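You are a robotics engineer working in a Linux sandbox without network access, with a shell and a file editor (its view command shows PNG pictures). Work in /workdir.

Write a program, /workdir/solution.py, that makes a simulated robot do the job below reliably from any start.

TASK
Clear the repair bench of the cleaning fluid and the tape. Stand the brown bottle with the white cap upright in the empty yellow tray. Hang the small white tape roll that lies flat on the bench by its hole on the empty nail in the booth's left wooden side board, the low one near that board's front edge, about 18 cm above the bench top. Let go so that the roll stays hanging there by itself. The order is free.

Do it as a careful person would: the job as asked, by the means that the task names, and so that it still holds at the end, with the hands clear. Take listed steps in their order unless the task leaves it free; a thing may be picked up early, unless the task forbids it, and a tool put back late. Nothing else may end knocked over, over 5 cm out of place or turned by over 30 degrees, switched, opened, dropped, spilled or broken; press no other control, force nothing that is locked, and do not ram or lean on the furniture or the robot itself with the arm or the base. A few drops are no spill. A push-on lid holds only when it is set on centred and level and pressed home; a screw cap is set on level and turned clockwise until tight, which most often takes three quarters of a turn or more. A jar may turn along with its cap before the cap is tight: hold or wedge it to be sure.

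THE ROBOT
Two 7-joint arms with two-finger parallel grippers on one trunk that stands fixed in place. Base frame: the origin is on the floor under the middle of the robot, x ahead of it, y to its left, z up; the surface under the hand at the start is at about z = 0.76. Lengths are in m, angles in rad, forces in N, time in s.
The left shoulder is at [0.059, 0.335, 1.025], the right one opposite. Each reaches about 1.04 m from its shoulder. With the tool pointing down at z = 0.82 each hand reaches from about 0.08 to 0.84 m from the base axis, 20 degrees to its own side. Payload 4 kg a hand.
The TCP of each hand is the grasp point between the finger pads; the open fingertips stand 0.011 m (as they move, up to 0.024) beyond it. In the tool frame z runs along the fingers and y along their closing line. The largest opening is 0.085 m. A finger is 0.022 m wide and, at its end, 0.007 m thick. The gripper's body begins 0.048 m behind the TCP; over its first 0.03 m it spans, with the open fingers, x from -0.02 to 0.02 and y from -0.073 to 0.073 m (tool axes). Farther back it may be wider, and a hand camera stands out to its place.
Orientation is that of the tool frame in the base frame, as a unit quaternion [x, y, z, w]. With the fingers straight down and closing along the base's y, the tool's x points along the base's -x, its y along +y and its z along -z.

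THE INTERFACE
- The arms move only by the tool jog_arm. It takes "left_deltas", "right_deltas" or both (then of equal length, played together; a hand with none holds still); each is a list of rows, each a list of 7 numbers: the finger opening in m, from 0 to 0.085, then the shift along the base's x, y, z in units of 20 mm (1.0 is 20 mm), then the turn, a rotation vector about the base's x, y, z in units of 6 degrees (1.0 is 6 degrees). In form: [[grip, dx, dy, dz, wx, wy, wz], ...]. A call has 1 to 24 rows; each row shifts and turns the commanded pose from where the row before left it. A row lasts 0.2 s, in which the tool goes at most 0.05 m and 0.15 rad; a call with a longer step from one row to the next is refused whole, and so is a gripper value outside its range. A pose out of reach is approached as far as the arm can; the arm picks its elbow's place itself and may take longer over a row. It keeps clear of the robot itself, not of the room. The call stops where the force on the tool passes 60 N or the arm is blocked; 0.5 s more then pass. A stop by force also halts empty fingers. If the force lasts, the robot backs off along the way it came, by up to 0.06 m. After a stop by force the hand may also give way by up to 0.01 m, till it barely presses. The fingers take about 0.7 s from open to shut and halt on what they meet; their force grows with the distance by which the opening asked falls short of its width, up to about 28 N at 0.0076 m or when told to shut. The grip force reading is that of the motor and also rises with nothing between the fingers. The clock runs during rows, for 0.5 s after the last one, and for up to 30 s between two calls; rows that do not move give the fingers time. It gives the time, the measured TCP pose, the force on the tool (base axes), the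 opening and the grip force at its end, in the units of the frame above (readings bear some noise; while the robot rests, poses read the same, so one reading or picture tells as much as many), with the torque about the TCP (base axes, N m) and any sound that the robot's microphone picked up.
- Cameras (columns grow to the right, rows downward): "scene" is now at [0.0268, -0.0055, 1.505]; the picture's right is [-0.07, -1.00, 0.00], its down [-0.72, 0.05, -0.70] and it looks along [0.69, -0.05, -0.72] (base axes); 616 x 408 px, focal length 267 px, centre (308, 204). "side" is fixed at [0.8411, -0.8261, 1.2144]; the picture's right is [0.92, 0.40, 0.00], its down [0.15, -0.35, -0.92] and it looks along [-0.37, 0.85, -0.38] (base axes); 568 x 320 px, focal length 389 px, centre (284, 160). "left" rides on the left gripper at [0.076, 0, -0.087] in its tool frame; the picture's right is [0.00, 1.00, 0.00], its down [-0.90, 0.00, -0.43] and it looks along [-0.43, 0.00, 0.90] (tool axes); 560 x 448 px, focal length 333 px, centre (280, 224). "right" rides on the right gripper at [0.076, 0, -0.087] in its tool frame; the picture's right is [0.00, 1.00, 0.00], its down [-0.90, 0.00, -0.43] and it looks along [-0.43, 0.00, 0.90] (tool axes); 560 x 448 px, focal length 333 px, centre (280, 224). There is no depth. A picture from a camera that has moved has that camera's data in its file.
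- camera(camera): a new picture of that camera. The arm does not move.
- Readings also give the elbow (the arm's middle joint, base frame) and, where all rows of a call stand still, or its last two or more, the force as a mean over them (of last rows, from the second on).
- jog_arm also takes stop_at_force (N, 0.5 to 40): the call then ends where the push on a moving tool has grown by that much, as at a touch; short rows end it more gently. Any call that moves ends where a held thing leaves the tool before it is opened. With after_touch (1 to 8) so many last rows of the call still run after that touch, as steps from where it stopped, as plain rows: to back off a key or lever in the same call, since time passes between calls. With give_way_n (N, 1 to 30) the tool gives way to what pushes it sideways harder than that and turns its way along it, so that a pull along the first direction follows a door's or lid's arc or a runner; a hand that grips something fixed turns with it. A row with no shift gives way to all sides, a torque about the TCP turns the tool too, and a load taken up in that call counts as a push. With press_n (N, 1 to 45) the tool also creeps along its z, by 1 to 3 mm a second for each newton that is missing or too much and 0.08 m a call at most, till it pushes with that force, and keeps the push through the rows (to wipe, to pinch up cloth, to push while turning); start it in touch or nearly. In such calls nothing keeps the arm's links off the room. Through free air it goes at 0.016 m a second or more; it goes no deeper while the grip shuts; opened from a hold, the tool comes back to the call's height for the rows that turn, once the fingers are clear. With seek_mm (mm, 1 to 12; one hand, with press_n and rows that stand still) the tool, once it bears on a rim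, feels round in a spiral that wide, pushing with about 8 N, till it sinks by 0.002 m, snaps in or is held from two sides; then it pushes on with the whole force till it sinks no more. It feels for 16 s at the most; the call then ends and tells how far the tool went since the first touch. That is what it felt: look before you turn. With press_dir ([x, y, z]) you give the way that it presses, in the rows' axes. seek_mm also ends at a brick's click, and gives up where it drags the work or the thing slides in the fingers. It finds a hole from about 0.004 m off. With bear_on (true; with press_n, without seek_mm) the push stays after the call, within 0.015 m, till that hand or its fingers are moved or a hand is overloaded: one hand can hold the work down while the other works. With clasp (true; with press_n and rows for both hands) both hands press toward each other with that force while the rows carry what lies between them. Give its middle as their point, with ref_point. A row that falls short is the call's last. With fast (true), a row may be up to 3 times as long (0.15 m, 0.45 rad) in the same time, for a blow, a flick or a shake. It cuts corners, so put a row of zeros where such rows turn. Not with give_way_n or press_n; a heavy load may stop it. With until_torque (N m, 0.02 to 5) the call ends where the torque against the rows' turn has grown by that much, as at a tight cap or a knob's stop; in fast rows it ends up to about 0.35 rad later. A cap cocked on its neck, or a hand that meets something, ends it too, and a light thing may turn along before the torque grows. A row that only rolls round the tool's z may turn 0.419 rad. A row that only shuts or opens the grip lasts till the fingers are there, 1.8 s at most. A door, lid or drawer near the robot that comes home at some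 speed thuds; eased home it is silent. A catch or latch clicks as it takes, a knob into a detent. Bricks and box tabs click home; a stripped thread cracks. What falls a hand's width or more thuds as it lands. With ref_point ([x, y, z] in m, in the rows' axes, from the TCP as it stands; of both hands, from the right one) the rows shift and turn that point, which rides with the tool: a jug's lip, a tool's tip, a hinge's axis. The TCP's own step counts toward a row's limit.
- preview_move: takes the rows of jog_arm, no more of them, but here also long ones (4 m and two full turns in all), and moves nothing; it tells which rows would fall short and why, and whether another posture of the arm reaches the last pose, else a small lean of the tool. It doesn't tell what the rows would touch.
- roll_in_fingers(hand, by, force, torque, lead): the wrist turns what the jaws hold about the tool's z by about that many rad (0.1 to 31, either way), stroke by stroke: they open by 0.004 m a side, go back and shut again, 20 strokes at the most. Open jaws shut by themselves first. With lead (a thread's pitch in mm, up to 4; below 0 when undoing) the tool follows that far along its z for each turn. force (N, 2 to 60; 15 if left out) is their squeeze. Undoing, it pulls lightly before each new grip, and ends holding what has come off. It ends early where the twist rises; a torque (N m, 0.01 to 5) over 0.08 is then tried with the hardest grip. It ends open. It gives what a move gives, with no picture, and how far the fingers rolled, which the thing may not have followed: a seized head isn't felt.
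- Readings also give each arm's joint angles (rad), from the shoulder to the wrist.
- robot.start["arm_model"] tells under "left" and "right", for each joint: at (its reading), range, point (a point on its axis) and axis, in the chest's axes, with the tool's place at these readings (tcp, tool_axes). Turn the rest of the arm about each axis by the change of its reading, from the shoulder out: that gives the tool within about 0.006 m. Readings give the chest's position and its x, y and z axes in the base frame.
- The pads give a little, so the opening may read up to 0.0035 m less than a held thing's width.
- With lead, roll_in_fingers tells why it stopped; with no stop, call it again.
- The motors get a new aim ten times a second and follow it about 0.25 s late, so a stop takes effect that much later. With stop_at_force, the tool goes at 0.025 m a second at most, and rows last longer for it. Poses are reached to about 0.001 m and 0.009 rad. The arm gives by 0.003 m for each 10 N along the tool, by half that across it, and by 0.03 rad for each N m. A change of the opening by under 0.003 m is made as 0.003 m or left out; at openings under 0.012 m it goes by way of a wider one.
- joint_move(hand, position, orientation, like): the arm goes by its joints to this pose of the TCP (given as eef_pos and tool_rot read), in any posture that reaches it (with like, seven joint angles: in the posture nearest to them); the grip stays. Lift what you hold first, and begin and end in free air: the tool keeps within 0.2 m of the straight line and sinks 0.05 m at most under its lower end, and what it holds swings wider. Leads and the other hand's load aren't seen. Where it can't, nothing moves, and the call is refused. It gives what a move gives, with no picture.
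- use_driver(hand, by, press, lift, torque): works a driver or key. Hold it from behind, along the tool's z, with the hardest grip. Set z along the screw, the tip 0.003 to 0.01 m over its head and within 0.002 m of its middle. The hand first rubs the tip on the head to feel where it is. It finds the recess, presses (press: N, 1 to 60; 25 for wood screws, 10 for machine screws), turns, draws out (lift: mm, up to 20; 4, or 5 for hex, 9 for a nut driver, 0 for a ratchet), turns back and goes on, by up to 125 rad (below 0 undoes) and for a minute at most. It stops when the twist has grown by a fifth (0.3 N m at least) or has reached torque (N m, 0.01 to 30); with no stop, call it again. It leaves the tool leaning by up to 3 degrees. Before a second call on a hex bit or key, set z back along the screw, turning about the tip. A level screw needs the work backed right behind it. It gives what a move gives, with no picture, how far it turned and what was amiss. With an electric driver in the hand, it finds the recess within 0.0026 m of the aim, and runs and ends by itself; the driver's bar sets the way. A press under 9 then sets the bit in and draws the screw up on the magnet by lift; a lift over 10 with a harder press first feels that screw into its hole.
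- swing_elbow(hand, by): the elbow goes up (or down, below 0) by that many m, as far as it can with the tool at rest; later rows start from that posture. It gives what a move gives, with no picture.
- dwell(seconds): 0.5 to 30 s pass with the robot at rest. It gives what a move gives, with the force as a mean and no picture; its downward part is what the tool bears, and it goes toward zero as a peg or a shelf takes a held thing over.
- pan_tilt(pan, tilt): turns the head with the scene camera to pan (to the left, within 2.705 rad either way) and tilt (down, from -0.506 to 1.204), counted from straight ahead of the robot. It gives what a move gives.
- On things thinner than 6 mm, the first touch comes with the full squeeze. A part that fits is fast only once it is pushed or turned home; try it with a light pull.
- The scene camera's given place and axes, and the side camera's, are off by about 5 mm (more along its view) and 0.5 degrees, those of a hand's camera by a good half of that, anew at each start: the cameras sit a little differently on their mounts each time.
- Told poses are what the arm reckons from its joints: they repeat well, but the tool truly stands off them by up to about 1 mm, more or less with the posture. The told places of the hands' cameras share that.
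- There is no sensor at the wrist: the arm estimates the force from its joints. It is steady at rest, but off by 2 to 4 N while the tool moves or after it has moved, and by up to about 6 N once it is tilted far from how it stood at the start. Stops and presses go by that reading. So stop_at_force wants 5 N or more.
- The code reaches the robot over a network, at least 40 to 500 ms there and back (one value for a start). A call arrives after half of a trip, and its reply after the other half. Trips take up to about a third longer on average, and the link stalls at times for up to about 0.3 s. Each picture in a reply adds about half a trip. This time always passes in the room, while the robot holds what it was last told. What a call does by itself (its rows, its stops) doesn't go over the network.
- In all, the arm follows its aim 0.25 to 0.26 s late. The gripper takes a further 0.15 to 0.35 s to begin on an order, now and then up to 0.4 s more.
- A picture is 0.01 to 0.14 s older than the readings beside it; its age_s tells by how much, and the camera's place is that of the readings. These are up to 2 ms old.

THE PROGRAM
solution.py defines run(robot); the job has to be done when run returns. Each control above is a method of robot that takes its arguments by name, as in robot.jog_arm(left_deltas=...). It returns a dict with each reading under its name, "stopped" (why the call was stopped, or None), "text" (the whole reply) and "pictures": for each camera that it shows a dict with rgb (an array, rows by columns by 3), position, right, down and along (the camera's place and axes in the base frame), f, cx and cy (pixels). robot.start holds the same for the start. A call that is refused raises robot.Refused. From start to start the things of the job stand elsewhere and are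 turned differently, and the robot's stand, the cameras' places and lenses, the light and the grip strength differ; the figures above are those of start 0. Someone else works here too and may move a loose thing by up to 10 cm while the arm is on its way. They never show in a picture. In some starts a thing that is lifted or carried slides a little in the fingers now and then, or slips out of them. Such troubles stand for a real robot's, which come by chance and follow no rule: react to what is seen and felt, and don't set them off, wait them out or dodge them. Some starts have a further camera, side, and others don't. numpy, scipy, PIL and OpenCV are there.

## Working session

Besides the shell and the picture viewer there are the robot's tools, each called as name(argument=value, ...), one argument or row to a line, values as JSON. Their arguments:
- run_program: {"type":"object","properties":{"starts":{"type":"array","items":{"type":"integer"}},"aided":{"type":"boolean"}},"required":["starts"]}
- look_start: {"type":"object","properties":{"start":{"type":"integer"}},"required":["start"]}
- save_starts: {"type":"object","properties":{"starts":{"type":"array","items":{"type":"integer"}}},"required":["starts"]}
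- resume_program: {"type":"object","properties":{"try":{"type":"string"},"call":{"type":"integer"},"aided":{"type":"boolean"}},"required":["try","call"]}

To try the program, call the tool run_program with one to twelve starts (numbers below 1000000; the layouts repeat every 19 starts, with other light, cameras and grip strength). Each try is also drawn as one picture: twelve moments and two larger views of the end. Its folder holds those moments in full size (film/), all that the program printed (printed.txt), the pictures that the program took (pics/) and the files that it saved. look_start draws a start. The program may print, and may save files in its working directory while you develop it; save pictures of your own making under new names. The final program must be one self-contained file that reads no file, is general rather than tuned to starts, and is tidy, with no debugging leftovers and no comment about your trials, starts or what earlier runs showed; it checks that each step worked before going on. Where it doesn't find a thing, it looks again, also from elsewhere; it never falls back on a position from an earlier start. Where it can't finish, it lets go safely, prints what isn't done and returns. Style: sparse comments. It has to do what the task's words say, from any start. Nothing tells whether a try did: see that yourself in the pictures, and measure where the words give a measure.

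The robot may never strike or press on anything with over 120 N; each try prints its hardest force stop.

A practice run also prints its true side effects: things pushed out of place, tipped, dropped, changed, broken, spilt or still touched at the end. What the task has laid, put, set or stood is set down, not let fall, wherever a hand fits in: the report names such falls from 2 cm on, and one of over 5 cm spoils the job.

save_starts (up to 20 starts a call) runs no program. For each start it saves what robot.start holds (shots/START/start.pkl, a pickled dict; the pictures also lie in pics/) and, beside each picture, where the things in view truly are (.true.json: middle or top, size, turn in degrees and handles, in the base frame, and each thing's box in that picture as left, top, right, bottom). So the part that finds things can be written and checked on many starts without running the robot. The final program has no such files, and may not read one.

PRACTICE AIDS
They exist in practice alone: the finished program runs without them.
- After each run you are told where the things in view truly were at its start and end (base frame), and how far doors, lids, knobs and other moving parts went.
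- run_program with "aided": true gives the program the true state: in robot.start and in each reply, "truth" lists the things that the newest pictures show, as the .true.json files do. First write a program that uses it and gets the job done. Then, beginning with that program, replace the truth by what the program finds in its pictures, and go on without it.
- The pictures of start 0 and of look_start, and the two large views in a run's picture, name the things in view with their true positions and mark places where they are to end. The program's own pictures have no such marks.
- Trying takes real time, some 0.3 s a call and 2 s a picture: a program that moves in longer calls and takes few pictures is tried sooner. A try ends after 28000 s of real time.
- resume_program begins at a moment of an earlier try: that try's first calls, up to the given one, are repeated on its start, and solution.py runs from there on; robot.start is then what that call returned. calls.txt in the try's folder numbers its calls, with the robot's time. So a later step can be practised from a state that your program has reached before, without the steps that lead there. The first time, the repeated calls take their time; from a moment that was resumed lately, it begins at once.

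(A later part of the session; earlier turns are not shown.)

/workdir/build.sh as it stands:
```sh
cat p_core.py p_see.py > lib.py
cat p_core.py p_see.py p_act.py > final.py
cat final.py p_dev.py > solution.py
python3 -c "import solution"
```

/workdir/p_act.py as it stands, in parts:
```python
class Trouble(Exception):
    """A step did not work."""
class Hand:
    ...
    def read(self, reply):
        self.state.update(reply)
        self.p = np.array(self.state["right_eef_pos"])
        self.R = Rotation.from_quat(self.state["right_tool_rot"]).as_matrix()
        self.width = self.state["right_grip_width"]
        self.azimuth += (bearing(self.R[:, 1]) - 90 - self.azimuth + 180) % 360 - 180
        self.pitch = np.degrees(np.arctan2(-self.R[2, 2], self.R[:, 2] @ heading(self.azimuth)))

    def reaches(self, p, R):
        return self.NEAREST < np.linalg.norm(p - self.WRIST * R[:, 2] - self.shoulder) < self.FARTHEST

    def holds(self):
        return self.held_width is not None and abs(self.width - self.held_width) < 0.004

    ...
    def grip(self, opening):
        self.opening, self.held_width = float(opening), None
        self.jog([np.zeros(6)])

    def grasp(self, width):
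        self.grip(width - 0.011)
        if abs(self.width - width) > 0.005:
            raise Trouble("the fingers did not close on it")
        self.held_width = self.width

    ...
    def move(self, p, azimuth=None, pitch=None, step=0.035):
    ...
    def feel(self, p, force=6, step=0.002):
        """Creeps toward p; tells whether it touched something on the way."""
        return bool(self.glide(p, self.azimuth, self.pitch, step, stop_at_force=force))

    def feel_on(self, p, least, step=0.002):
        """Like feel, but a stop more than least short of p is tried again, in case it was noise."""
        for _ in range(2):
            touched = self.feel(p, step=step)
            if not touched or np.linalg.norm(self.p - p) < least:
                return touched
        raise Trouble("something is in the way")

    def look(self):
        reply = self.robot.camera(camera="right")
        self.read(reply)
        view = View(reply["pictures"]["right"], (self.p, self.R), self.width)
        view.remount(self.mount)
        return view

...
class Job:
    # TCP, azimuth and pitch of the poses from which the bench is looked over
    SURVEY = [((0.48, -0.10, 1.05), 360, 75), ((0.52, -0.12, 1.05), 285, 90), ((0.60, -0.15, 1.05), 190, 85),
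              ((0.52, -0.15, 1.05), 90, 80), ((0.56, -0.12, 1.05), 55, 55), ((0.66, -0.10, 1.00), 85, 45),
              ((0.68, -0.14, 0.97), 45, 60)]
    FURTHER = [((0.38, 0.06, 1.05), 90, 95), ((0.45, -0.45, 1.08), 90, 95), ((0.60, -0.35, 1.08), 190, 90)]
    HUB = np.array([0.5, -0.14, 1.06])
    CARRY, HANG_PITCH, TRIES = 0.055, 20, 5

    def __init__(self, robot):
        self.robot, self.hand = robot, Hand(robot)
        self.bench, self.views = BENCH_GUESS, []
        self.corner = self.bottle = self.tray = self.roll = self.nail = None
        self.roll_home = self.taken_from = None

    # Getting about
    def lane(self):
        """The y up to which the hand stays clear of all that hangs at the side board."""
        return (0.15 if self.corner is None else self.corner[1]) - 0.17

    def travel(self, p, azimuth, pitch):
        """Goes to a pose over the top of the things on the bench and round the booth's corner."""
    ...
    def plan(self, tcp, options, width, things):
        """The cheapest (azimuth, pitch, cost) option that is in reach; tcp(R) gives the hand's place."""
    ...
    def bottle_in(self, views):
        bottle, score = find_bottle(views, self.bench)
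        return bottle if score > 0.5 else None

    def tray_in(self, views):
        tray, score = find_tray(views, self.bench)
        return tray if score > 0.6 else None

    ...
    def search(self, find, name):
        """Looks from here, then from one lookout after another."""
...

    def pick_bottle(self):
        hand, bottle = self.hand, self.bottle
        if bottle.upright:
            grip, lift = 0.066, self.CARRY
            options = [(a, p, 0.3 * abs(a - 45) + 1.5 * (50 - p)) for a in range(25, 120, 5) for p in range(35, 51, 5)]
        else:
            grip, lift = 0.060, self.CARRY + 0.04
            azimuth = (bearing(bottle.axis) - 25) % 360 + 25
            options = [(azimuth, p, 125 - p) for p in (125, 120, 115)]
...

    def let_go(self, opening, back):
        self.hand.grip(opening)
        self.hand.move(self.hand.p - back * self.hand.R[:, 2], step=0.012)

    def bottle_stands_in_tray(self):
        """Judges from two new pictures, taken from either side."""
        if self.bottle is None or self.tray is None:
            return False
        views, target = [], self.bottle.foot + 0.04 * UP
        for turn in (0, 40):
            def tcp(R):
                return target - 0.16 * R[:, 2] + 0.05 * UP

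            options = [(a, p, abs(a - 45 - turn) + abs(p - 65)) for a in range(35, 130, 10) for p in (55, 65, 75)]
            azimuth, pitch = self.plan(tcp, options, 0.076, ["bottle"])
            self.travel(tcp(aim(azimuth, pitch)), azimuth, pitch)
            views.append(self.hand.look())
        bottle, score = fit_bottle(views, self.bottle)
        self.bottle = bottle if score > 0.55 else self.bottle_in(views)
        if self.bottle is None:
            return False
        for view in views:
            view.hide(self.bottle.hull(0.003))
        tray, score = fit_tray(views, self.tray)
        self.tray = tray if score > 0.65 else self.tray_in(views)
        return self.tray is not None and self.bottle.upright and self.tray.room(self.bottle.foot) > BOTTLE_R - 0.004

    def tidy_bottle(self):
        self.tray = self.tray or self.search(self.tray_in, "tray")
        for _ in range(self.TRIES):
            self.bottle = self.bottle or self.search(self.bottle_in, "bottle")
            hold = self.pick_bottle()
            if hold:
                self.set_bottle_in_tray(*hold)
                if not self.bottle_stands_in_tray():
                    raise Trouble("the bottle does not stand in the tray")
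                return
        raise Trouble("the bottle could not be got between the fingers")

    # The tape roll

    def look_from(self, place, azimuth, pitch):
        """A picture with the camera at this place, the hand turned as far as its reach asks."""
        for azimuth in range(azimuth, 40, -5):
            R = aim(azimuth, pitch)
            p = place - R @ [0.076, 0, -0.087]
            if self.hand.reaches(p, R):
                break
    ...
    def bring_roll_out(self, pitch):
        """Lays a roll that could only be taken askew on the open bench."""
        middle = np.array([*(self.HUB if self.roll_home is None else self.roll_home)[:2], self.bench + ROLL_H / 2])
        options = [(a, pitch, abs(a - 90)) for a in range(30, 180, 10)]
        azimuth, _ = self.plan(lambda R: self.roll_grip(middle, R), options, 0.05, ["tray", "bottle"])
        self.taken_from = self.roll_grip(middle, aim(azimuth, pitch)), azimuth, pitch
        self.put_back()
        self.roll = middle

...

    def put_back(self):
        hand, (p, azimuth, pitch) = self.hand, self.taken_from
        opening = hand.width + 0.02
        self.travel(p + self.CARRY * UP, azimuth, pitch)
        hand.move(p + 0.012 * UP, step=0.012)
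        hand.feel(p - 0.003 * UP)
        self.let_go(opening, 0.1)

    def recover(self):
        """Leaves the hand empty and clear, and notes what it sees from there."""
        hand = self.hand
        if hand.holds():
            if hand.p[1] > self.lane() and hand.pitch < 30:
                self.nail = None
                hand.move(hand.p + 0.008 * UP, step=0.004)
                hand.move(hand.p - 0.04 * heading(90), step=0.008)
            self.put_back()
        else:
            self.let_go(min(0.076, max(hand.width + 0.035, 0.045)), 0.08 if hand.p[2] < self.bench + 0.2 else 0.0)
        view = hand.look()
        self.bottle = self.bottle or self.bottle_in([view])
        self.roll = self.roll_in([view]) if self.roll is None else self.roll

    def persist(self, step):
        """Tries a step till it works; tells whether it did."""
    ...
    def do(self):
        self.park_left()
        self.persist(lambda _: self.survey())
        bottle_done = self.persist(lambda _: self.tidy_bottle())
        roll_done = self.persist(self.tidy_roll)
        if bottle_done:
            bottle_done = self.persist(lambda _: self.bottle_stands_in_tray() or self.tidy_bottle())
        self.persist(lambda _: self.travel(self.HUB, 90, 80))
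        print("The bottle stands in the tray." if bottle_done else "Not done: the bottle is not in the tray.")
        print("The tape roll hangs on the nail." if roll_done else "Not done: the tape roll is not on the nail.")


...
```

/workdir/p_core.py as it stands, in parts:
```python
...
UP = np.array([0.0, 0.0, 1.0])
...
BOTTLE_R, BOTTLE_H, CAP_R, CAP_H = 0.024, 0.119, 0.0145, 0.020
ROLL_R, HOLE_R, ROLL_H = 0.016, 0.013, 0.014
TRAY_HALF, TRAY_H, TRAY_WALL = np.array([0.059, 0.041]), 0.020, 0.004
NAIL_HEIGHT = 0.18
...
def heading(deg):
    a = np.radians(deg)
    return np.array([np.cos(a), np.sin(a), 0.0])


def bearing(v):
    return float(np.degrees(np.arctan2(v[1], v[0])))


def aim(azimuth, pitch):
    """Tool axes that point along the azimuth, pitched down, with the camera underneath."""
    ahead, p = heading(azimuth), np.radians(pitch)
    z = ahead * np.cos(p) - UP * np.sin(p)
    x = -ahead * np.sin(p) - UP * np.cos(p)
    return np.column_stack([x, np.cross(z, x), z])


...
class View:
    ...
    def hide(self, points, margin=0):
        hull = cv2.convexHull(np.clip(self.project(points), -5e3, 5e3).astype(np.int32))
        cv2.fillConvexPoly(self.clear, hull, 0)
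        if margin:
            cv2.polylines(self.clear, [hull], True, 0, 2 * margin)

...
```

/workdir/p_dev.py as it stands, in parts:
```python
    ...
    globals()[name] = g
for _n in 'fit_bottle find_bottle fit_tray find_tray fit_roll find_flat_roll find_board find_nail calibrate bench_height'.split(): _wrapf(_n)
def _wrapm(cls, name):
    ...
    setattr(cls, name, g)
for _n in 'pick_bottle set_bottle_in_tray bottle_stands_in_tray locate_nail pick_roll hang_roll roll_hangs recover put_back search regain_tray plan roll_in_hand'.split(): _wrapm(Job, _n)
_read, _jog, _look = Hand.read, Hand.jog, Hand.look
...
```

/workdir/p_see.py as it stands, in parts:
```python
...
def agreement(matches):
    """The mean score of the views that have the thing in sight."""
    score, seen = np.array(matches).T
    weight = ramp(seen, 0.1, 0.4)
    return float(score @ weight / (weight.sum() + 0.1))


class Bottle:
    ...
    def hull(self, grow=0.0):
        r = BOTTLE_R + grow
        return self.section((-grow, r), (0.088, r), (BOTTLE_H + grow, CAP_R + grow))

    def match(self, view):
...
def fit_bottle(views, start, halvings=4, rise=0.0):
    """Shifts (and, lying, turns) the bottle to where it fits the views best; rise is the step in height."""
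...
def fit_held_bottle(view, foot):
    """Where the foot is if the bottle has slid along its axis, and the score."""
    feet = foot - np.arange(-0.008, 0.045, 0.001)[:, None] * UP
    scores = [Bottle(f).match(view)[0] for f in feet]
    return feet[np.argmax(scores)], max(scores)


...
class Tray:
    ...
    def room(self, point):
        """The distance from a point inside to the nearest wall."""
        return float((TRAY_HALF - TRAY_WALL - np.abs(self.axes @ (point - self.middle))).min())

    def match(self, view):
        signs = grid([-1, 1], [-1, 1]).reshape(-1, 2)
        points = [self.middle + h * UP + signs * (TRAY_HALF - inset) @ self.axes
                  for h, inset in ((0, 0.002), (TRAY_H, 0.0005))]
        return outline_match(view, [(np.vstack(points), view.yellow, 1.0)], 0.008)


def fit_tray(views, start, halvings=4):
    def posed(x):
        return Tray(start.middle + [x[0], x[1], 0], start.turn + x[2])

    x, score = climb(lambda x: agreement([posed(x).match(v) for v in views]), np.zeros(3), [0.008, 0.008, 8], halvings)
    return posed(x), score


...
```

```bash
cd /workdir && python - <<'E'
s=open('p_see.py').read()
s=s.replace("np.arange(-0.008, 0.045, 0.001)","np.arange(-0.02, 0.045, 0.001)")
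open('p_see.py','w').write(s)
s=open('p_act.py').read()
old=s[s.index("    def pick_bottle(self):"):s.index("    def let_go(")]
new='''    def reach_bottle(self):
        """Brings the open fingers round the bottle; tells whether it stayed where it was seen."""
        hand, bottle = self.hand, self.bottle
        if bottle.upright:
            options = [(a, p, 0.3 * abs(a - 45) + 1.5 * (50 - p)) for a in range(25, 120, 5) for p in range(35, 51, 5)]
        else:
            options = [((bearing(bottle.axis) - 25) % 360 + 25, p, 125 - p) for p in (125, 120, 115)]

        def tcp(R):
            return self.bottle.foot + 0.064 * self.bottle.axis - 0.006 * R[:, 2]

        azimuth, pitch = self.plan(tcp, options, 0.076, ["tray"])
        R, views = aim(azimuth, pitch), []
        hand.grip(0.076)
        self.travel(tcp(R) - 0.15 * R[:, 2], azimuth, pitch)
        for stand_off in (0.15, 0.10, 0.07, 0.045, 0.02, 0.0):
            hand.move(tcp(R) - stand_off * R[:, 2], azimuth, pitch, step=0.012)
            view = hand.look()
            seen, score = fit_bottle([view], self.bottle)
            if score < 0.35 or np.linalg.norm(seen.foot - self.bottle.foot) > (0.012 if views else 0.03):
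                hand.move(tcp(R) - 0.15 * R[:, 2], step=0.02)
                self.bottle = self.bottle_in([hand.look()])
                return False
            views.append(view)
            if stand_off > 0.04:
                self.bottle = fit_bottle(views[-3:], seen, rise=0.004)[0] if len(views) > 1 else seen
        return True

    def lift_bottle(self, fussy):
        hand, bottle = self.hand, self.bottle
        self.taken_from = bottle.foot + (0 if bottle.upright else 0.06 * bottle.axis - BOTTLE_R * UP), hand.azimuth
        hand.grasp(2 * BOTTLE_R)
        self.foot, self.bottle = hand.R.T @ (bottle.foot - hand.p) * [1, 0, 1], None
        if not bottle.upright:
            pitch = hand.pitch - 90
            hand.move(hand.p + (self.CARRY + 0.06) * UP, step=0.01)
            spot = np.array([*self.HUB[:2], hand.p[2]])
            hand.move(spot, pitch=90, step=0.015)
            hand.move(spot, 90, step=0.02)
            hand.move(spot, 90, pitch, step=0.015)
        self.carry_pitch, gripped = hand.pitch, self.foot
        self.raise_bottle()
        if fussy and np.linalg.norm(self.foot - gripped) > 0.012:
            raise Trouble("the bottle has slid in the fingers")
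        if hand.p[1] > self.lane():
            hand.move(hand.p - 0.08 * heading(hand.azimuth), step=0.015)

    def held_foot(self):
        return self.hand.p + self.hand.R @ self.foot

    def look_past_bottle(self):
        """Notes how the bottle sits in the fingers; returns the picture with the bottle masked."""
        view = self.hand.look()
        foot, score = fit_held_bottle(view, self.held_foot())
        if score > 0.35:
            self.foot = self.hand.R.T @ (foot - self.hand.p)
        view.hide(Bottle(self.held_foot()).hull(0.003))
        return view

    def raise_bottle(self):
        for _ in range(2):
            lack = self.bench + self.CARRY - self.held_foot()[2]
            if lack > 0.004:
                self.hand.move(self.hand.p + lack * UP, step=0.01)
                self.look_past_bottle()

    def bring_foot_to(self, p, azimuth, step):
        self.hand.move(p - aim(azimuth, self.carry_pitch) @ self.foot, azimuth, self.carry_pitch, step=step)

    def touch_down(self, level):
        """Lowers the bottle till it stands on something at about this level."""
        hand = self.hand
        if not hand.feel_on(hand.p + (level - 0.008 - self.held_foot()[2]) * UP, 0.019):
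            hand.feel(hand.p - 0.006 * UP)

    def watch_tray(self):
        """Finds the tray anew past the bottle in the hand; tells whether it is in sight."""
        view = self.look_past_bottle()
        tray, score = fit_tray([view], self.tray)
        if score < 0.65:
            tray = self.tray_in([view])
        elif score - agreement([self.tray.match(view)]) < 0.03:
            tray = self.tray
        self.tray = tray or self.tray
        return tray is not None

    def regain_tray(self):
        hand, start = self.hand, (self.hand.p, self.hand.azimuth)
        for back, turn in ((0.06, 0), (0.13, 0), (0.1, 35), (0.13, 70), (0.1, -20)):
            azimuth = max(start[1] + turn, 25)
            p = start[0] - back * heading(azimuth)
            if hand.reaches(p, aim(azimuth, self.carry_pitch)):
                hand.move(p, azimuth, self.carry_pitch, step=0.015)
                if self.watch_tray():
                    return
        self.tray = None
        raise Trouble("the tray is out of sight")

    def lower_into_tray(self):
        """Tells whether the bottle got down into the tray, which may be moved meanwhile."""
        goal = self.tray.middle
        options = [(a, self.carry_pitch, abs(a - 45)) for a in range(25, 135, 5)]
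        azimuth, _ = self.plan(lambda R: goal - R @ self.foot, options, 0.076, [])
        for height in (self.CARRY, TRAY_H + 0.012):
            self.bring_foot_to(goal + height * UP, azimuth, 0.015)
            if not self.watch_tray() or np.linalg.norm(self.tray.middle - goal) > 0.006:
                return False
        self.touch_down(self.bench + TRAY_FLOOR)
        return self.watch_tray() and self.tray.room(self.held_foot()) > BOTTLE_R

    def set_bottle_in_tray(self):
        for _ in range(self.TRIES):
            if self.lower_into_tray():
                self.bottle = Bottle([*self.held_foot()[:2], self.bench + TRAY_FLOOR])
                return self.let_go(0.076, 0.1)
            self.raise_bottle()
            if not self.watch_tray():
                self.regain_tray()
        raise Trouble("the bottle could not be brought over the tray")

    def put_bottle_back(self):
        spot, azimuth = self.taken_from
        self.raise_bottle()
        self.bring_foot_to(np.array([*spot[:2], self.bench + self.CARRY]), min(azimuth, 130), 0.015)
        self.look_past_bottle()
        self.touch_down(spot[2])
        self.bottle = Bottle([*self.held_foot()[:2], spot[2]])
        self.let_go(0.076, 0.1)

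'''
s=s.replace(old,new)
old=s[s.index("    def tidy_bottle(self):"):s.index("    # The tape roll")]
new='''    def tidy_bottle(self, attempt):
        self.tray = self.tray or self.search(self.tray_in, "tray")
        for _ in range(self.TRIES):
            self.bottle = self.bottle or self.search(self.bottle_in, "bottle")
            if self.tray.room(self.bottle.foot) > 0 and self.bottle_stands_in_tray():
                return
            if self.bottle is None or self.tray is None:
                raise Trouble("the bottle or the tray is not where it was")
            if self.reach_bottle():
                self.lift_bottle(fussy=attempt < 4)
                self.set_bottle_in_tray()
        raise Trouble("the bottle could not be got into the tray")

'''
s=s.replace(old,new)
s=s.replace("""        if self.bottle is None or self.tray is None:
            return False
        views, target""","""        views, target""")
s=s.replace("bottle, score = fit_bottle(views, self.bottle)\n","bottle, score = fit_bottle(views, self.bottle, rise=0.003)\n")
s=s.replace("""        if hand.holds():
            if hand.p[1] > self.lane() and hand.pitch < 30:""","""        if hand.holds() and hand.width > ROLL_R + BOTTLE_R:
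            self.put_bottle_back()
        elif hand.holds():
            if hand.p[1] > self.lane() and hand.pitch < 30:""")
s=s.replace("self.put_back()","self.put_roll_back()").replace("def put_back(","def put_roll_back(")
s=s.replace("""        bottle_done = self.persist(lambda _: self.tidy_bottle())
        roll_done = self.persist(self.tidy_roll)
        if bottle_done:
            bottle_done = self.persist(lambda _: self.bottle_stands_in_tray() or self.tidy_bottle())
""","""        self.persist(self.tidy_bottle)
        roll_done = self.persist(self.tidy_roll)
        bottle_done = self.persist(self.tidy_bottle)
""")
s=s.replace("self.roll_home = self.taken_from = None","self.roll_home = self.taken_from = self.foot = self.carry_pitch = None")
s=s.replace("CARRY, HANG_PITCH, TRIES = 0.055, 20, 5","CARRY, HANG_PITCH, TRIES = 0.055, 20, 6")
open('p_act.py','w').write(s)
s=open('p_core.py').read()
s=s.replace("TRAY_HALF, TRAY_H, TRAY_WALL = np.array([0.059, 0.041]), 0.020, 0.004","TRAY_HALF, TRAY_H, TRAY_WALL, TRAY_FLOOR = np.array([0.059, 0.041]), 0.020, 0.004, 0.003")
open('p_core.py','w').write(s)
s=open('p_dev.py').read()
s=s.replace("'pick_bottle set_bottle_in_tray bottle_stands_in_tray locate_nail pick_roll hang_roll roll_hangs recover put_back search regain_tray plan roll_in_hand'","'reach_bottle lift_bottle put_bottle_back set_bottle_in_tray bottle_stands_in_tray locate_nail pick_roll hang_roll roll_hangs recover put_roll_back search regain_tray plan roll_in_hand'")
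s=s.replace("'fit_bottle find_bottle","'fit_held_bottle fit_bottle find_bottle")
open('p_dev.py','w').write(s)
E
sh build.sh; python -c "import solution"
```

```text
(no output)
```

run_program(
  starts=[21,28,30,31,32,33,34,35,36,37],
  aided=true,
)

```text
start 21: the program ran to its end; ended at 156 s after 105 calls; force stops 0; side effects: none; picture: runs/007_start21/film.png
truly, at the start (base frame, m): solvent bottle middle [0.917, 0.072, 0.818], turned -90.0 degrees; yellow parts tray top [0.544, -0.207, 0.763], turned 64.0 degrees; paper tape roll middle [0.525, -0.05, 0.767], turned -90.0 degrees; paper tape roll nail top [0.741, 0.185, 0.936], turned 0.0 degrees; charging lead middle [0.683, 0.168, 1.067]; charging lead middle [0.684, 0.186, 1.068]; broken headset band middle [0.73, 0.142, 1.064], turned -90.0 degrees; charging lead plug middle [0.683, 0.186, 0.922], turned 3.0 degrees; charging lead plug middle [0.681, 0.168, 0.919], turned 0.0 degrees; string middle [0.699, 0.198, 0.927]; parts tray middle [0.544, -0.207, 0.77], turned 64.0 degrees; earbud cord middle [0.77, 0.118, 1.117]; earbud middle [0.771, 0.117, 1.019], turned 117.0 degrees; data cable middle [0.65, -0.157, 0.762]; charging lead middle [0.805, 0.129, 1.001]; charging lead middle [0.818, 0.148, 1.004]
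truly, at the end (base frame, m): solvent bottle middle [0.543, -0.205, 0.822], turned -86.0 degrees; yellow parts tray top [0.544, -0.207, 0.763], turned 64.0 degrees; paper tape roll middle [0.741, 0.185, 0.923], turned -177.0 degrees; paper tape roll nail top [0.741, 0.185, 0.936], turned 0.0 degrees; solvent bottle cap middle [0.543, -0.205, 0.873], turned -86.0 degrees; parts tray middle [0.544, -0.207, 0.77], turned 64.0 degrees; data cable middle [0.65, -0.157, 0.762]; charging lead middle [0.683, 0.168, 1.067]; broken headset band middle [0.73, 0.142, 1.064], turned -90.0 degrees; charging lead middle [0.684, 0.186, 1.068]; earbud middle [0.771, 0.117, 1.019], turned 117.0 degrees; earbud cord middle [0.77, 0.118, 1.117]; charging lead plug middle [0.681, 0.168, 0.919], turned 0.0 degrees; charging lead plug middle [0.683, 0.186, 0.922], turned 3.0 degrees; charging lead middle [0.805, 0.129, 1.001]; string middle [0.699, 0.198, 0.927]
truly, parts that move: tweezer leg turns from 0 (shut) to 3 (open) degrees: -0 at the start, -0 to -0 on the way, -0 at the end; display flex connector turns from 0 (shut) to 115 (open) degrees: -0 at the start, -0 to -0 on the way, -0 at the end; battery flex connector turns from 0 (shut) to 115 (open) degrees: -0 at the start, -0 to -0 on the way, -0 at the end; soldering station dial turns from 0 (shut) to 140 (open) degrees: 0 at the start, 0 to 0 on the way, 0 at the end
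The bottle stands in the tray.
The tape roll hangs on the nail.

start 28: the program ran to its end; ended at 177 s after 137 calls; force stops 0; side effects: none; picture: runs/007_start28/film.png
truly, at the start (base frame, m): solvent bottle middle [0.767, 0.122, 0.818], turned -90.0 degrees; yellow parts tray top [0.575, -0.116, 0.763], turned -89.0 degrees; paper tape roll middle [0.375, 0.0, 0.767], turned -90.0 degrees; paper tape roll nail top [0.591, 0.235, 0.936], turned 0.0 degrees; charging lead middle [0.533, 0.218, 1.067]; charging lead middle [0.534, 0.236, 1.068]; broken headset band middle [0.58, 0.192, 1.064], turned -90.0 degrees; earbud cord middle [0.62, 0.168, 1.117]; earbud middle [0.621, 0.167, 1.019], turned 117.0 degrees; charging lead plug middle [0.531, 0.218, 0.919], turned 0.0 degrees; charging lead plug middle [0.533, 0.236, 0.922], turned 3.0 degrees; string middle [0.549, 0.248, 0.927]; charging lead middle [0.655, 0.178, 1.001]; charging lead middle [0.668, 0.198, 1.004]; charging lead middle [0.679, 0.168, 1.031]; charging lead middle [0.677, 0.21, 1.003]
truly, at the end (base frame, m): solvent bottle middle [0.573, -0.12, 0.822], turned -91.0 degrees; yellow parts tray top [0.575, -0.116, 0.763], turned -89.0 degrees; paper tape roll middle [0.591, 0.235, 0.923], turned 0.0 degrees; paper tape roll nail top [0.591, 0.235, 0.936], turned 0.0 degrees; solvent bottle cap middle [0.573, -0.12, 0.873], turned -91.0 degrees; data cable middle [0.5, -0.107, 0.762]; charging lead middle [0.534, 0.236, 1.068]; parts tray middle [0.575, -0.116, 0.77], turned -89.0 degrees; charging lead middle [0.533, 0.218, 1.067]; tweezer leg middle [0.642, -0.101, 0.764], turned to -0.0 degrees (shut 0.0, open 3.0); earbud middle [0.621, 0.167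, 1.019], turned 117.0 degrees; speaker module middle [0.651, -0.152, 0.763], turned -155.0 degrees; tweezers middle [0.647, -0.088, 0.761], turned 68.0 degrees; earbud cord middle [0.62, 0.168, 1.117]; broken headset band middle [0.58, 0.192, 1.064], turned -90.0 degrees; pry spatula middle [0.666, -0.149, 0.76], turned -161.0 degrees
truly, parts that move: tweezer leg turns from 0 (shut) to 3 (open) degrees: -0 at the start, -0 to -0 on the way, -0 at the end; soldering station dial turns from 0 (shut) to 140 (open) degrees: 0 at the start, 0 to 0 on the way, 0 at the end
Trying again: the bottle has slid in the fingers
The bottle stands in the tray.
The tape roll hangs on the nail.

start 30: the program ran to its end; ended at 165 s after 136 calls; force stops 0; side effects: none; picture: runs/007_start30/film.png
truly, at the start (base frame, m): solvent bottle middle [0.701, 0.027, 0.818], turned -140.0 degrees; yellow parts tray top [0.717, -0.268, 0.763], turned -177.0 degrees; paper tape roll middle [0.475, -0.05, 0.767], turned -90.0 degrees; paper tape roll nail top [0.691, 0.185, 0.936], turned 0.0 degrees; charging lead middle [0.633, 0.168, 1.067]; charging lead middle [0.634, 0.186, 1.068]; charging lead plug middle [0.633, 0.186, 0.922], turned 3.0 degrees; charging lead plug middle [0.631, 0.168, 0.919], turned 0.0 degrees; broken headset band middle [0.68, 0.142, 1.064], turned -90.0 degrees; string middle [0.649, 0.198, 0.927]; earbud middle [0.721, 0.117, 1.019], turned 117.0 degrees; earbud cord middle [0.72, 0.118, 1.117]; charging lead middle [0.755, 0.128, 1.001]; charging lead middle [0.768, 0.148, 1.004]; charging lead middle [0.773, 0.187, 0.993]; charging lead middle [0.777, 0.175, 1.001]
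truly, at the end (base frame, m): solvent bottle middle [0.717, -0.269, 0.822], turned -153.0 degrees; yellow parts tray top [0.717, -0.268, 0.763], turned -177.0 degrees; paper tape roll middle [0.692, 0.185, 0.923], turned 0.0 degrees; paper tape roll nail top [0.691, 0.185, 0.936], turned 0.0 degrees; solvent bottle cap middle [0.717, -0.269, 0.873], turned -153.0 degrees; data cable middle [0.6, -0.157, 0.762]; broken headset band middle [0.68, 0.142, 1.064], turned -90.0 degrees; charging lead middle [0.633, 0.168, 1.067]; earbud middle [0.721, 0.117, 1.019], turned 117.0 degrees; earbud cord middle [0.72, 0.118, 1.117]; charging lead middle [0.634, 0.186, 1.068]; charging lead plug middle [0.631, 0.168, 0.919], turned 0.0 degrees; charging lead middle [0.755, 0.128, 1.001]; charging lead plug middle [0.633, 0.186, 0.922], turned 3.0 degrees; charging lead middle [0.779, 0.118, 1.031]; tweezer leg middle [0.742, -0.151, 0.764], turned to -0.0 degrees (shut 0.0, open 3.0)
truly, parts that move: soldering station dial turns from 0 (shut) to 140 (open) degrees: 0 at the start, 0 to 0 on the way, 0 at the end; tweezer leg turns from 0 (shut) to 3 (open) degrees: -0 at the start, -0 to -0 on the way, -0 at the end; display flex connector turns from 0 (shut) to 115 (open) degrees: -0 at the start, -0 to -0 on the way, -0 at the end
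Trying again: it slipped out of the fingers
Trying again: it slipped out of the fingers
The bottle stands in the tray.
The tape roll hangs on the nail.

start 31: the program ran to its end; ended at 146 s after 115 calls; force stops 0; side effects: none; picture: runs/007_start31/film.png
truly, at the start (base frame, m): solvent bottle middle [0.675, 0.035, 0.818], turned -125.0 degrees; yellow parts tray top [0.717, -0.218, 0.763], turned -177.0 degrees; paper tape roll middle [0.475, 0.0, 0.767], turned -90.0 degrees; paper tape roll nail top [0.691, 0.235, 0.936], turned 0.0 degrees; charging lead middle [0.634, 0.236, 1.068]; charging lead middle [0.633, 0.218, 1.067]; charging lead plug middle [0.633, 0.236, 0.922], turned 3.0 degrees; charging lead plug middle [0.631, 0.218, 0.919], turned 0.0 degrees; string middle [0.649, 0.248, 0.927]; broken headset band middle [0.68, 0.192, 1.064], turned -90.0 degrees; earbud middle [0.721, 0.167, 1.019], turned 117.0 degrees; earbud cord middle [0.72, 0.168, 1.117]; charging lead middle [0.755, 0.178, 1.001]; charging lead middle [0.773, 0.237, 0.993]; charging lead middle [0.768, 0.198, 1.004]; charging lead middle [0.777, 0.225, 1.001]
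truly, at the end (base frame, m): solvent bottle middle [0.715, -0.219, 0.822], turned -124.0 degrees; yellow parts tray top [0.717, -0.218, 0.763], turned -177.0 degrees; paper tape roll middle [0.691, 0.233, 0.923], turned 180.0 degrees; paper tape roll nail top [0.691, 0.235, 0.936], turned 0.0 degrees; solvent bottle cap middle [0.715, -0.219, 0.873], turned -124.0 degrees; data cable middle [0.6, -0.107, 0.762]; parts tray middle [0.717, -0.218, 0.77], turned -177.0 degrees; broken headset band middle [0.68, 0.192, 1.064], turned -90.0 degrees; earbud middle [0.721, 0.167, 1.019], turned 117.0 degrees; charging lead middle [0.633, 0.218, 1.067]; tweezer leg middle [0.742, -0.101, 0.764], turned to -0.0 degrees (shut 0.0, open 3.0); earbud cord middle [0.72, 0.168, 1.117]; charging lead middle [0.634, 0.236, 1.068]; tweezers middle [0.747, -0.088, 0.761], turned 68.0 degrees; speaker module middle [0.751, -0.152, 0.763], turned -155.0 degrees; data cable USB plug middle [0.604, -0.381, 0.764], turned -90.0 degrees
truly, parts that move: tweezer leg turns from 0 (shut) to 3 (open) degrees: -0 at the start, -0 to -0 on the way, -0 at the end; soldering station dial turns from 0 (shut) to 140 (open) degrees: 0 at the start, 0 to 0 on the way, 0 at the end; display flex connector turns from 0 (shut) to 115 (open) degrees: -0 at the start, -0 to -0 on the way, -0 at the end
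Trying again: it slipped out of the fingers
The bottle stands in the tray.
The tape roll hangs on the nail.

start 32: the program ran to its end; ended at 282 s after 189 calls; force stops 0; side effects: none; picture: runs/007_start32/film.png
truly, at the start (base frame, m): solvent bottle middle [0.668, 0.088, 0.818], turned -11.0 degrees; yellow parts tray top [0.521, -0.207, 0.763], turned -38.0 degrees; paper tape roll middle [0.475, 0.0, 0.767], turned -90.0 degrees; paper tape roll nail top [0.691, 0.235, 0.936], turned 0.0 degrees; charging lead middle [0.633, 0.218, 1.067]; charging lead middle [0.634, 0.236, 1.068]; broken headset band middle [0.68, 0.192, 1.064], turned -90.0 degrees; charging lead plug middle [0.631, 0.218, 0.919], turned 0.0 degrees; charging lead plug middle [0.633, 0.236, 0.922], turned 3.0 degrees; string middle [0.649, 0.248, 0.927]; earbud cord middle [0.72, 0.168, 1.117]; parts tray middle [0.521, -0.207, 0.77], turned -38.0 degrees; earbud middle [0.721, 0.167, 1.019], turned 117.0 degrees; data cable middle [0.6, -0.107, 0.762]; charging lead middle [0.755, 0.179, 1.001]; solvent bottle cap middle [0.668, 0.088, 0.869], turned -11.0 degrees
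truly, at the end (base frame, m): solvent bottle middle [0.519, -0.208, 0.822], turned -12.0 degrees; yellow parts tray top [0.521, -0.207, 0.763], turned -38.0 degrees; paper tape roll middle [0.691, 0.235, 0.923], turned -180.0 degrees; paper tape roll nail top [0.691, 0.235, 0.936], turned 0.0 degrees; solvent bottle cap middle [0.519, -0.208, 0.873], turned -12.0 degrees; parts tray middle [0.521, -0.207, 0.77], turned -38.0 degrees; data cable middle [0.6, -0.107, 0.762]; broken headset band middle [0.68, 0.192, 1.064], turned -90.0 degrees; earbud middle [0.721, 0.167, 1.019], turned 117.0 degrees; charging lead middle [0.633, 0.218, 1.067]; earbud cord middle [0.72, 0.168, 1.117]; tweezer leg middle [0.742, -0.101, 0.764], turned to -0.0 degrees (shut 0.0, open 3.0); charging lead middle [0.634, 0.236, 1.068]; tweezers middle [0.747, -0.088, 0.761], turned 68.0 degrees; speaker module middle [0.751, -0.152, 0.763], turned -155.0 degrees; data cable USB plug middle [0.604, -0.381, 0.764], turned -90.0 degrees
truly, parts that move: soldering station dial turns from 0 (shut) to 140 (open) degrees: 0 at the start, 0 to 0 on the way, 0 at the end; tweezer leg turns from 0 (shut) to 3 (open) degrees: -0 at the start, -0 to -0 on the way, -0 at the end; display flex connector turns from 0 (shut) to 115 (open) degrees: -0 at the start, -0 to -0 on the way, -0 at the end
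Trying again: the nail is not confirmed from nearer
Trying again: the nail is not confirmed from nearer
Trying again: something is in the way
The bottle stands in the tray.
The tape roll hangs on the nail.

start 33: the program ran to its end; ended at 1006 s after 771 calls; force stops 0; side effects: none; picture: runs/007_start33/film.png
truly, at the start (base frame, m): solvent bottle middle [0.867, 0.122, 0.818], turned -90.0 degrees; yellow parts tray top [0.491, -0.191, 0.763], turned 38.0 degrees; paper tape roll middle [0.475, 0.0, 0.767], turned -90.0 degrees; paper tape roll nail top [0.691, 0.235, 0.936], turned 0.0 degrees; charging lead middle [0.633, 0.218, 1.067]; charging lead middle [0.634, 0.236, 1.068]; charging lead plug middle [0.631, 0.218, 0.919], turned 0.0 degrees; charging lead plug middle [0.633, 0.236, 0.922], turned 3.0 degrees; broken headset band middle [0.68, 0.192, 1.064], turned -90.0 degrees; string middle [0.649, 0.248, 0.927]; earbud middle [0.721, 0.167, 1.019], turned 117.0 degrees; earbud cord middle [0.72, 0.168, 1.117]; charging lead middle [0.755, 0.178, 1.001]; charging lead middle [0.768, 0.198, 1.004]; charging lead middle [0.773, 0.237, 0.993]; charging lead middle [0.777, 0.21, 1.003]
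truly, at the end (base frame, m): solvent bottle middle [0.457, -0.242, 0.838], turned -74.0 degrees; yellow parts tray top [0.489, -0.192, 0.763], turned 38.0 degrees; paper tape roll middle [0.691, 0.236, 0.923], turned 0.0 degrees; paper tape roll nail top [0.691, 0.235, 0.936], turned 0.0 degrees; solvent bottle cap middle [0.457, -0.242, 0.889], turned -74.0 degrees; parts tray middle [0.489, -0.192, 0.77], turned 38.0 degrees; data cable middle [0.6, -0.107, 0.762]; broken headset band middle [0.68, 0.192, 1.064], turned -90.0 degrees; earbud middle [0.721, 0.167, 1.019], turned 117.0 degrees; charging lead middle [0.633, 0.218, 1.067]; earbud cord middle [0.72, 0.168, 1.117]; tweezer leg middle [0.742, -0.101, 0.764], turned to -0.0 degrees (shut 0.0, open 3.0); charging lead middle [0.634, 0.236, 1.068]; tweezers middle [0.747, -0.088, 0.761], turned 68.0 degrees; speaker module middle [0.751, -0.152, 0.763], turned -155.0 degrees; data cable USB plug middle [0.604, -0.381, 0.764], turned -90.0 degrees
truly, parts that move: tweezer leg turns from 0 (shut) to 3 (open) degrees: -0 at the start, -0 to -0 on the way, -0 at the end; soldering station dial turns from 0 (shut) to 140 (open) degrees: 0 at the start, 0 to 0 on the way, 0 at the end; display flex connector turns from 0 (shut) to 115 (open) degrees: -0 at the start, -0 to -0 on the way, -0 at the end
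Trying again: the bottle could not be brought over the tray
Trying again: the bottle could not be brought over the tray
Trying again: the bottle could not be brought over the tray
Trying again: the bottle has slid in the fingers
Trying again: the bottle could not be brought over the tray
Trying again: the bottle could not be brought over the tray
Trying again: the bottle has slid in the fingers
Trying again: the bottle has slid in the fingers
Trying again: the bottle could not be brought over the tray
While recovering: something is in the way
Trying again: the bottle could not be brought over the tray
Trying again: the bottle could not be brought over the tray
While recovering: something is in the way
Trying again: it slipped out of the fingers
Not done: the bottle is not in the tray.
The tape roll hangs on the nail.

start 34: the program ran to its end; ended at 140 s after 96 calls; force stops 0; side effects: none; picture: runs/007_start34/film.png
truly, at the start (base frame, m): solvent bottle middle [0.685, 0.07, 0.818], turned -99.0 degrees; yellow parts tray top [0.717, -0.218, 0.763], turned -177.0 degrees; paper tape roll middle [0.475, 0.0, 0.767], turned -90.0 degrees; paper tape roll nail top [0.691, 0.235, 0.936], turned 0.0 degrees; charging lead middle [0.633, 0.218, 1.067]; charging lead middle [0.634, 0.236, 1.068]; broken headset band middle [0.68, 0.192, 1.064], turned -90.0 degrees; charging lead plug middle [0.631, 0.218, 0.919], turned 0.0 degrees; earbud cord middle [0.72, 0.168, 1.117]; charging lead plug middle [0.633, 0.236, 0.922], turned 3.0 degrees; string middle [0.649, 0.248, 0.927]; earbud middle [0.721, 0.167, 1.019], turned 117.0 degrees; charging lead middle [0.755, 0.178, 1.001]; data cable middle [0.6, -0.107, 0.762]; charging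 lead middle [0.768, 0.198, 1.004]; charging lead middle [0.779, 0.168, 1.031]
truly, at the end (base frame, m): solvent bottle middle [0.717, -0.218, 0.822], turned -91.0 degrees; yellow parts tray top [0.717, -0.218, 0.763], turned -177.0 degrees; paper tape roll middle [0.692, 0.235, 0.923], turned 179.0 degrees; paper tape roll nail top [0.691, 0.235, 0.936], turned 0.0 degrees; solvent bottle cap middle [0.717, -0.218, 0.873], turned -91.0 degrees; data cable middle [0.6, -0.107, 0.762]; parts tray middle [0.717, -0.218, 0.77], turned -177.0 degrees; broken headset band middle [0.68, 0.192, 1.064], turned -90.0 degrees; earbud middle [0.721, 0.167, 1.019], turned 117.0 degrees; charging lead middle [0.633, 0.218, 1.067]; earbud cord middle [0.72, 0.168, 1.117]; tweezer leg middle [0.742, -0.101, 0.764], turned to -0.0 degrees (shut 0.0, open 3.0); charging lead middle [0.634, 0.236, 1.068]; tweezers middle [0.747, -0.088, 0.761], turned 68.0 degrees; speaker module middle [0.751, -0.152, 0.763], turned -155.0 degrees; data cable USB plug middle [0.604, -0.381, 0.764], turned -90.0 degrees
truly, parts that move: tweezer leg turns from 0 (shut) to 3 (open) degrees: -0 at the start, -0 to -0 on the way, -0 at the end; soldering station dial turns from 0 (shut) to 140 (open) degrees: 0 at the start, 0 to 0 on the way, 0 at the end; display flex connector turns from 0 (shut) to 115 (open) degrees: -0 at the start, -0 to -0 on the way, -0 at the end
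The bottle stands in the tray.
The tape roll hangs on the nail.

start 35: the program ran to its end; ended at 212 s after 160 calls; force stops 0; side effects: none; picture: runs/007_start35/film.png
truly, at the start (base frame, m): solvent bottle middle [0.867, 0.072, 0.818], turned -90.0 degrees; yellow parts tray top [0.514, -0.277, 0.763], turned -164.0 degrees; paper tape roll middle [0.475, -0.05, 0.767], turned -90.0 degrees; paper tape roll nail top [0.691, 0.185, 0.936], turned 0.0 degrees; charging lead middle [0.633, 0.168, 1.067]; charging lead middle [0.634, 0.186, 1.068]; broken headset band middle [0.68, 0.142, 1.064], turned -90.0 degrees; earbud cord middle [0.72, 0.118, 1.117]; parts tray middle [0.514, -0.277, 0.77], turned -164.0 degrees; charging lead plug middle [0.631, 0.168, 0.919], turned 0.0 degrees; charging lead plug middle [0.633, 0.186, 0.922], turned 3.0 degrees; string middle [0.649, 0.198, 0.927]; data cable middle [0.6, -0.157, 0.762]; earbud middle [0.721, 0.117, 1.019], turned 117.0 degrees; charging lead middle [0.755, 0.128, 1.001]; charging lead middle [0.768, 0.148, 1.004]
truly, at the end (base frame, m): solvent bottle middle [0.51, -0.282, 0.822], turned -89.0 degrees; yellow parts tray top [0.514, -0.277, 0.763], turned -164.0 degrees; paper tape roll middle [0.692, 0.185, 0.923], turned -180.0 degrees; paper tape roll nail top [0.691, 0.185, 0.936], turned 0.0 degrees; solvent bottle cap middle [0.51, -0.282, 0.873], turned -89.0 degrees; data cable middle [0.6, -0.157, 0.762]; parts tray middle [0.514, -0.277, 0.77], turned -164.0 degrees; broken headset band middle [0.68, 0.142, 1.064], turned -90.0 degrees; charging lead middle [0.633, 0.168, 1.067]; earbud middle [0.721, 0.117, 1.019], turned 117.0 degrees; earbud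 cord middle [0.72, 0.118, 1.117]; charging lead middle [0.634, 0.186, 1.068]; charging lead plug middle [0.631, 0.168, 0.919], turned 0.0 degrees; charging lead middle [0.755, 0.128, 1.001]; charging lead plug middle [0.633, 0.186, 0.922], turned 3.0 degrees; charging lead middle [0.779, 0.118, 1.031]
truly, parts that move: soldering station dial turns from 0 (shut) to 140 (open) degrees: 0 at the start, 0 to 0 on the way, 0 at the end; tweezer leg turns from 0 (shut) to 3 (open) degrees: -0 at the start, -0 to -0 on the way, -0 at the end; display flex connector turns from 0 (shut) to 115 (open) degrees: -0 at the start, -0 to -0 on the way, -0 at the end
Trying again: it slipped out of the fingers
The bottle stands in the tray.
The tape roll hangs on the nail.

start 36: the program ran to its end; ended at 182 s after 133 calls; force stops 0; side effects: none; picture: runs/007_start36/film.png
truly, at the start (base frame, m): solvent bottle middle [0.676, 0.015, 0.818], turned 161.0 degrees; yellow parts tray top [0.667, -0.218, 0.763], turned -177.0 degrees; paper tape roll middle [0.425, 0.0, 0.767], turned -90.0 degrees; paper tape roll nail top [0.641, 0.235, 0.936], turned 0.0 degrees; charging lead middle [0.583, 0.218, 1.067]; charging lead middle [0.584, 0.236, 1.068]; broken headset band middle [0.63, 0.192, 1.064], turned -90.0 degrees; earbud cord middle [0.67, 0.168, 1.117]; charging lead plug middle [0.581, 0.218, 0.919], turned 0.0 degrees; charging lead plug middle [0.583, 0.236, 0.922], turned 3.0 degrees; earbud middle [0.671, 0.167, 1.019], turned 117.0 degrees; string middle [0.599, 0.248, 0.927]; charging lead middle [0.705, 0.178, 1.001]; data cable middle [0.55, -0.107, 0.762]; charging lead middle [0.718, 0.198, 1.004]; charging lead middle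 [0.729, 0.168, 1.031]
truly, at the end (base frame, m): solvent bottle middle [0.667, -0.218, 0.822], turned 156.0 degrees; yellow parts tray top [0.667, -0.218, 0.763], turned -177.0 degrees; paper tape roll middle [0.425, 0.0, 0.767], turned -90.0 degrees; paper tape roll nail top [0.641, 0.235, 0.936], turned 0.0 degrees; solvent bottle cap middle [0.667, -0.218, 0.873], turned 156.0 degrees; data cable middle [0.55, -0.107, 0.762]; charging lead middle [0.584, 0.236, 1.068]; parts tray middle [0.667, -0.218, 0.77], turned -177.0 degrees; charging lead middle [0.583, 0.218, 1.067]; earbud middle [0.671, 0.167, 1.019], turned 117.0 degrees; tweezer leg middle [0.692, -0.101, 0.764], turned to -0.0 degrees (shut 0.0, open 3.0); earbud cord middle [0.67, 0.168, 1.117]; broken headset band middle [0.63, 0.192, 1.064], turned -90.0 degrees; tweezers middle [0.697, -0.088, 0.761], turned 68.0 degrees; speaker module middle [0.701, -0.152, 0.763], turned -155.0 degrees; sim tray middle [0.613, -0.304, 0.761], turned -169.0 degrees
truly, parts that move: soldering station dial turns from 0 (shut) to 140 (open) degrees: 0 at the start, 0 to 0 on the way, 0 at the end; tweezer leg turns from 0 (shut) to 3 (open) degrees: -0 at the start, -0 to -0 on the way, -0 at the end; display flex connector turns from 0 (shut) to 115 (open) degrees: -0 at the start, -0 to -0 on the way, -0 at the end; battery flex connector turns from 0 (shut) to 115 (open) degrees: -0 at the start, -0 to -0 on the way, -0 at the end; spray button slides from 0 (shut) to 6 (open) mm: -0 at the start, -0 to -0 on the way, -0 at the end
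Trying again: the nail is not confirmed from nearer
Trying again: no nail is to be seen
Trying again: no nail is to be seen
Trying again: the nail is not confirmed from nearer
Trying again: the nail is not confirmed from nearer
Trying again: the nail is not confirmed from nearer
The bottle stands in the tray.
Not done: the tape roll is not on the nail.

start 37: the program ran to its end; ended at 297 s after 228 calls; force stops 0; side effects: none; picture: runs/007_start37/film.png
truly, at the start (base frame, m): solvent bottle middle [0.671, 0.033, 0.818], turned -167.0 degrees; yellow parts tray top [0.484, -0.26, 0.763], turned -21.0 degrees; paper tape roll middle [0.475, 0.0, 0.767], turned -90.0 degrees; paper tape roll nail top [0.691, 0.235, 0.936], turned 0.0 degrees; charging lead middle [0.634, 0.236, 1.068]; charging lead middle [0.633, 0.218, 1.067]; charging lead plug middle [0.633, 0.236, 0.922], turned 3.0 degrees; charging lead plug middle [0.631, 0.218, 0.919], turned 0.0 degrees; string middle [0.649, 0.248, 0.927]; broken headset band middle [0.68, 0.192, 1.064], turned -90.0 degrees; earbud middle [0.721, 0.167, 1.019], turned 117.0 degrees; earbud cord middle [0.72, 0.168, 1.117]; charging lead middle [0.755, 0.178, 1.001]; charging lead middle [0.768, 0.198, 1.004]; charging lead middle [0.773, 0.237, 0.993]; charging lead middle [0.777, 0.225, 1.001]
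truly, at the end (base frame, m): solvent bottle middle [0.483, -0.262, 0.822], turned -167.0 degrees; yellow parts tray top [0.484, -0.26, 0.763], turned -21.0 degrees; paper tape roll middle [0.691, 0.235, 0.923], turned -179.0 degrees; paper tape roll nail top [0.691, 0.235, 0.936], turned 0.0 degrees; solvent bottle cap middle [0.483, -0.262, 0.873], turned -167.0 degrees; data cable middle [0.6, -0.107, 0.762]; parts tray middle [0.484, -0.26, 0.77], turned -21.0 degrees; broken headset band middle [0.68, 0.192, 1.064], turned -90.0 degrees; earbud middle [0.721, 0.167, 1.019], turned 117.0 degrees; charging lead middle [0.633, 0.218, 1.067]; earbud cord middle [0.72, 0.168, 1.117]; tweezer leg middle [0.742, -0.101, 0.764], turned to -0.0 degrees (shut 0.0, open 3.0); charging lead middle [0.634, 0.236, 1.068]; tweezers middle [0.747, -0.088, 0.761], turned 68.0 degrees; speaker module middle [0.751, -0.152, 0.763], turned -155.0 degrees; data cable USB plug middle [0.604, -0.381, 0.764], turned -90.0 degrees
truly, parts that move: soldering station dial turns from 0 (shut) to 140 (open) degrees: 0 at the start, 0 to 0 on the way, 0 at the end; tweezer leg turns from 0 (shut) to 3 (open) degrees: -0 at the start, -0 to -0 on the way, -0 at the end; display flex connector turns from 0 (shut) to 115 (open) degrees: -0 at the start, -0 to -0 on the way, -0 at the end; battery flex connector turns from 0 (shut) to 115 (open) degrees: -0 at the start, -0 to -0 on the way, -0 at the end
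Trying again: the nail is not felt in the roll's hole
Trying again: the nail is not felt in the roll's hole
The bottle stands in the tray.
The tape roll hangs on the nail.
```

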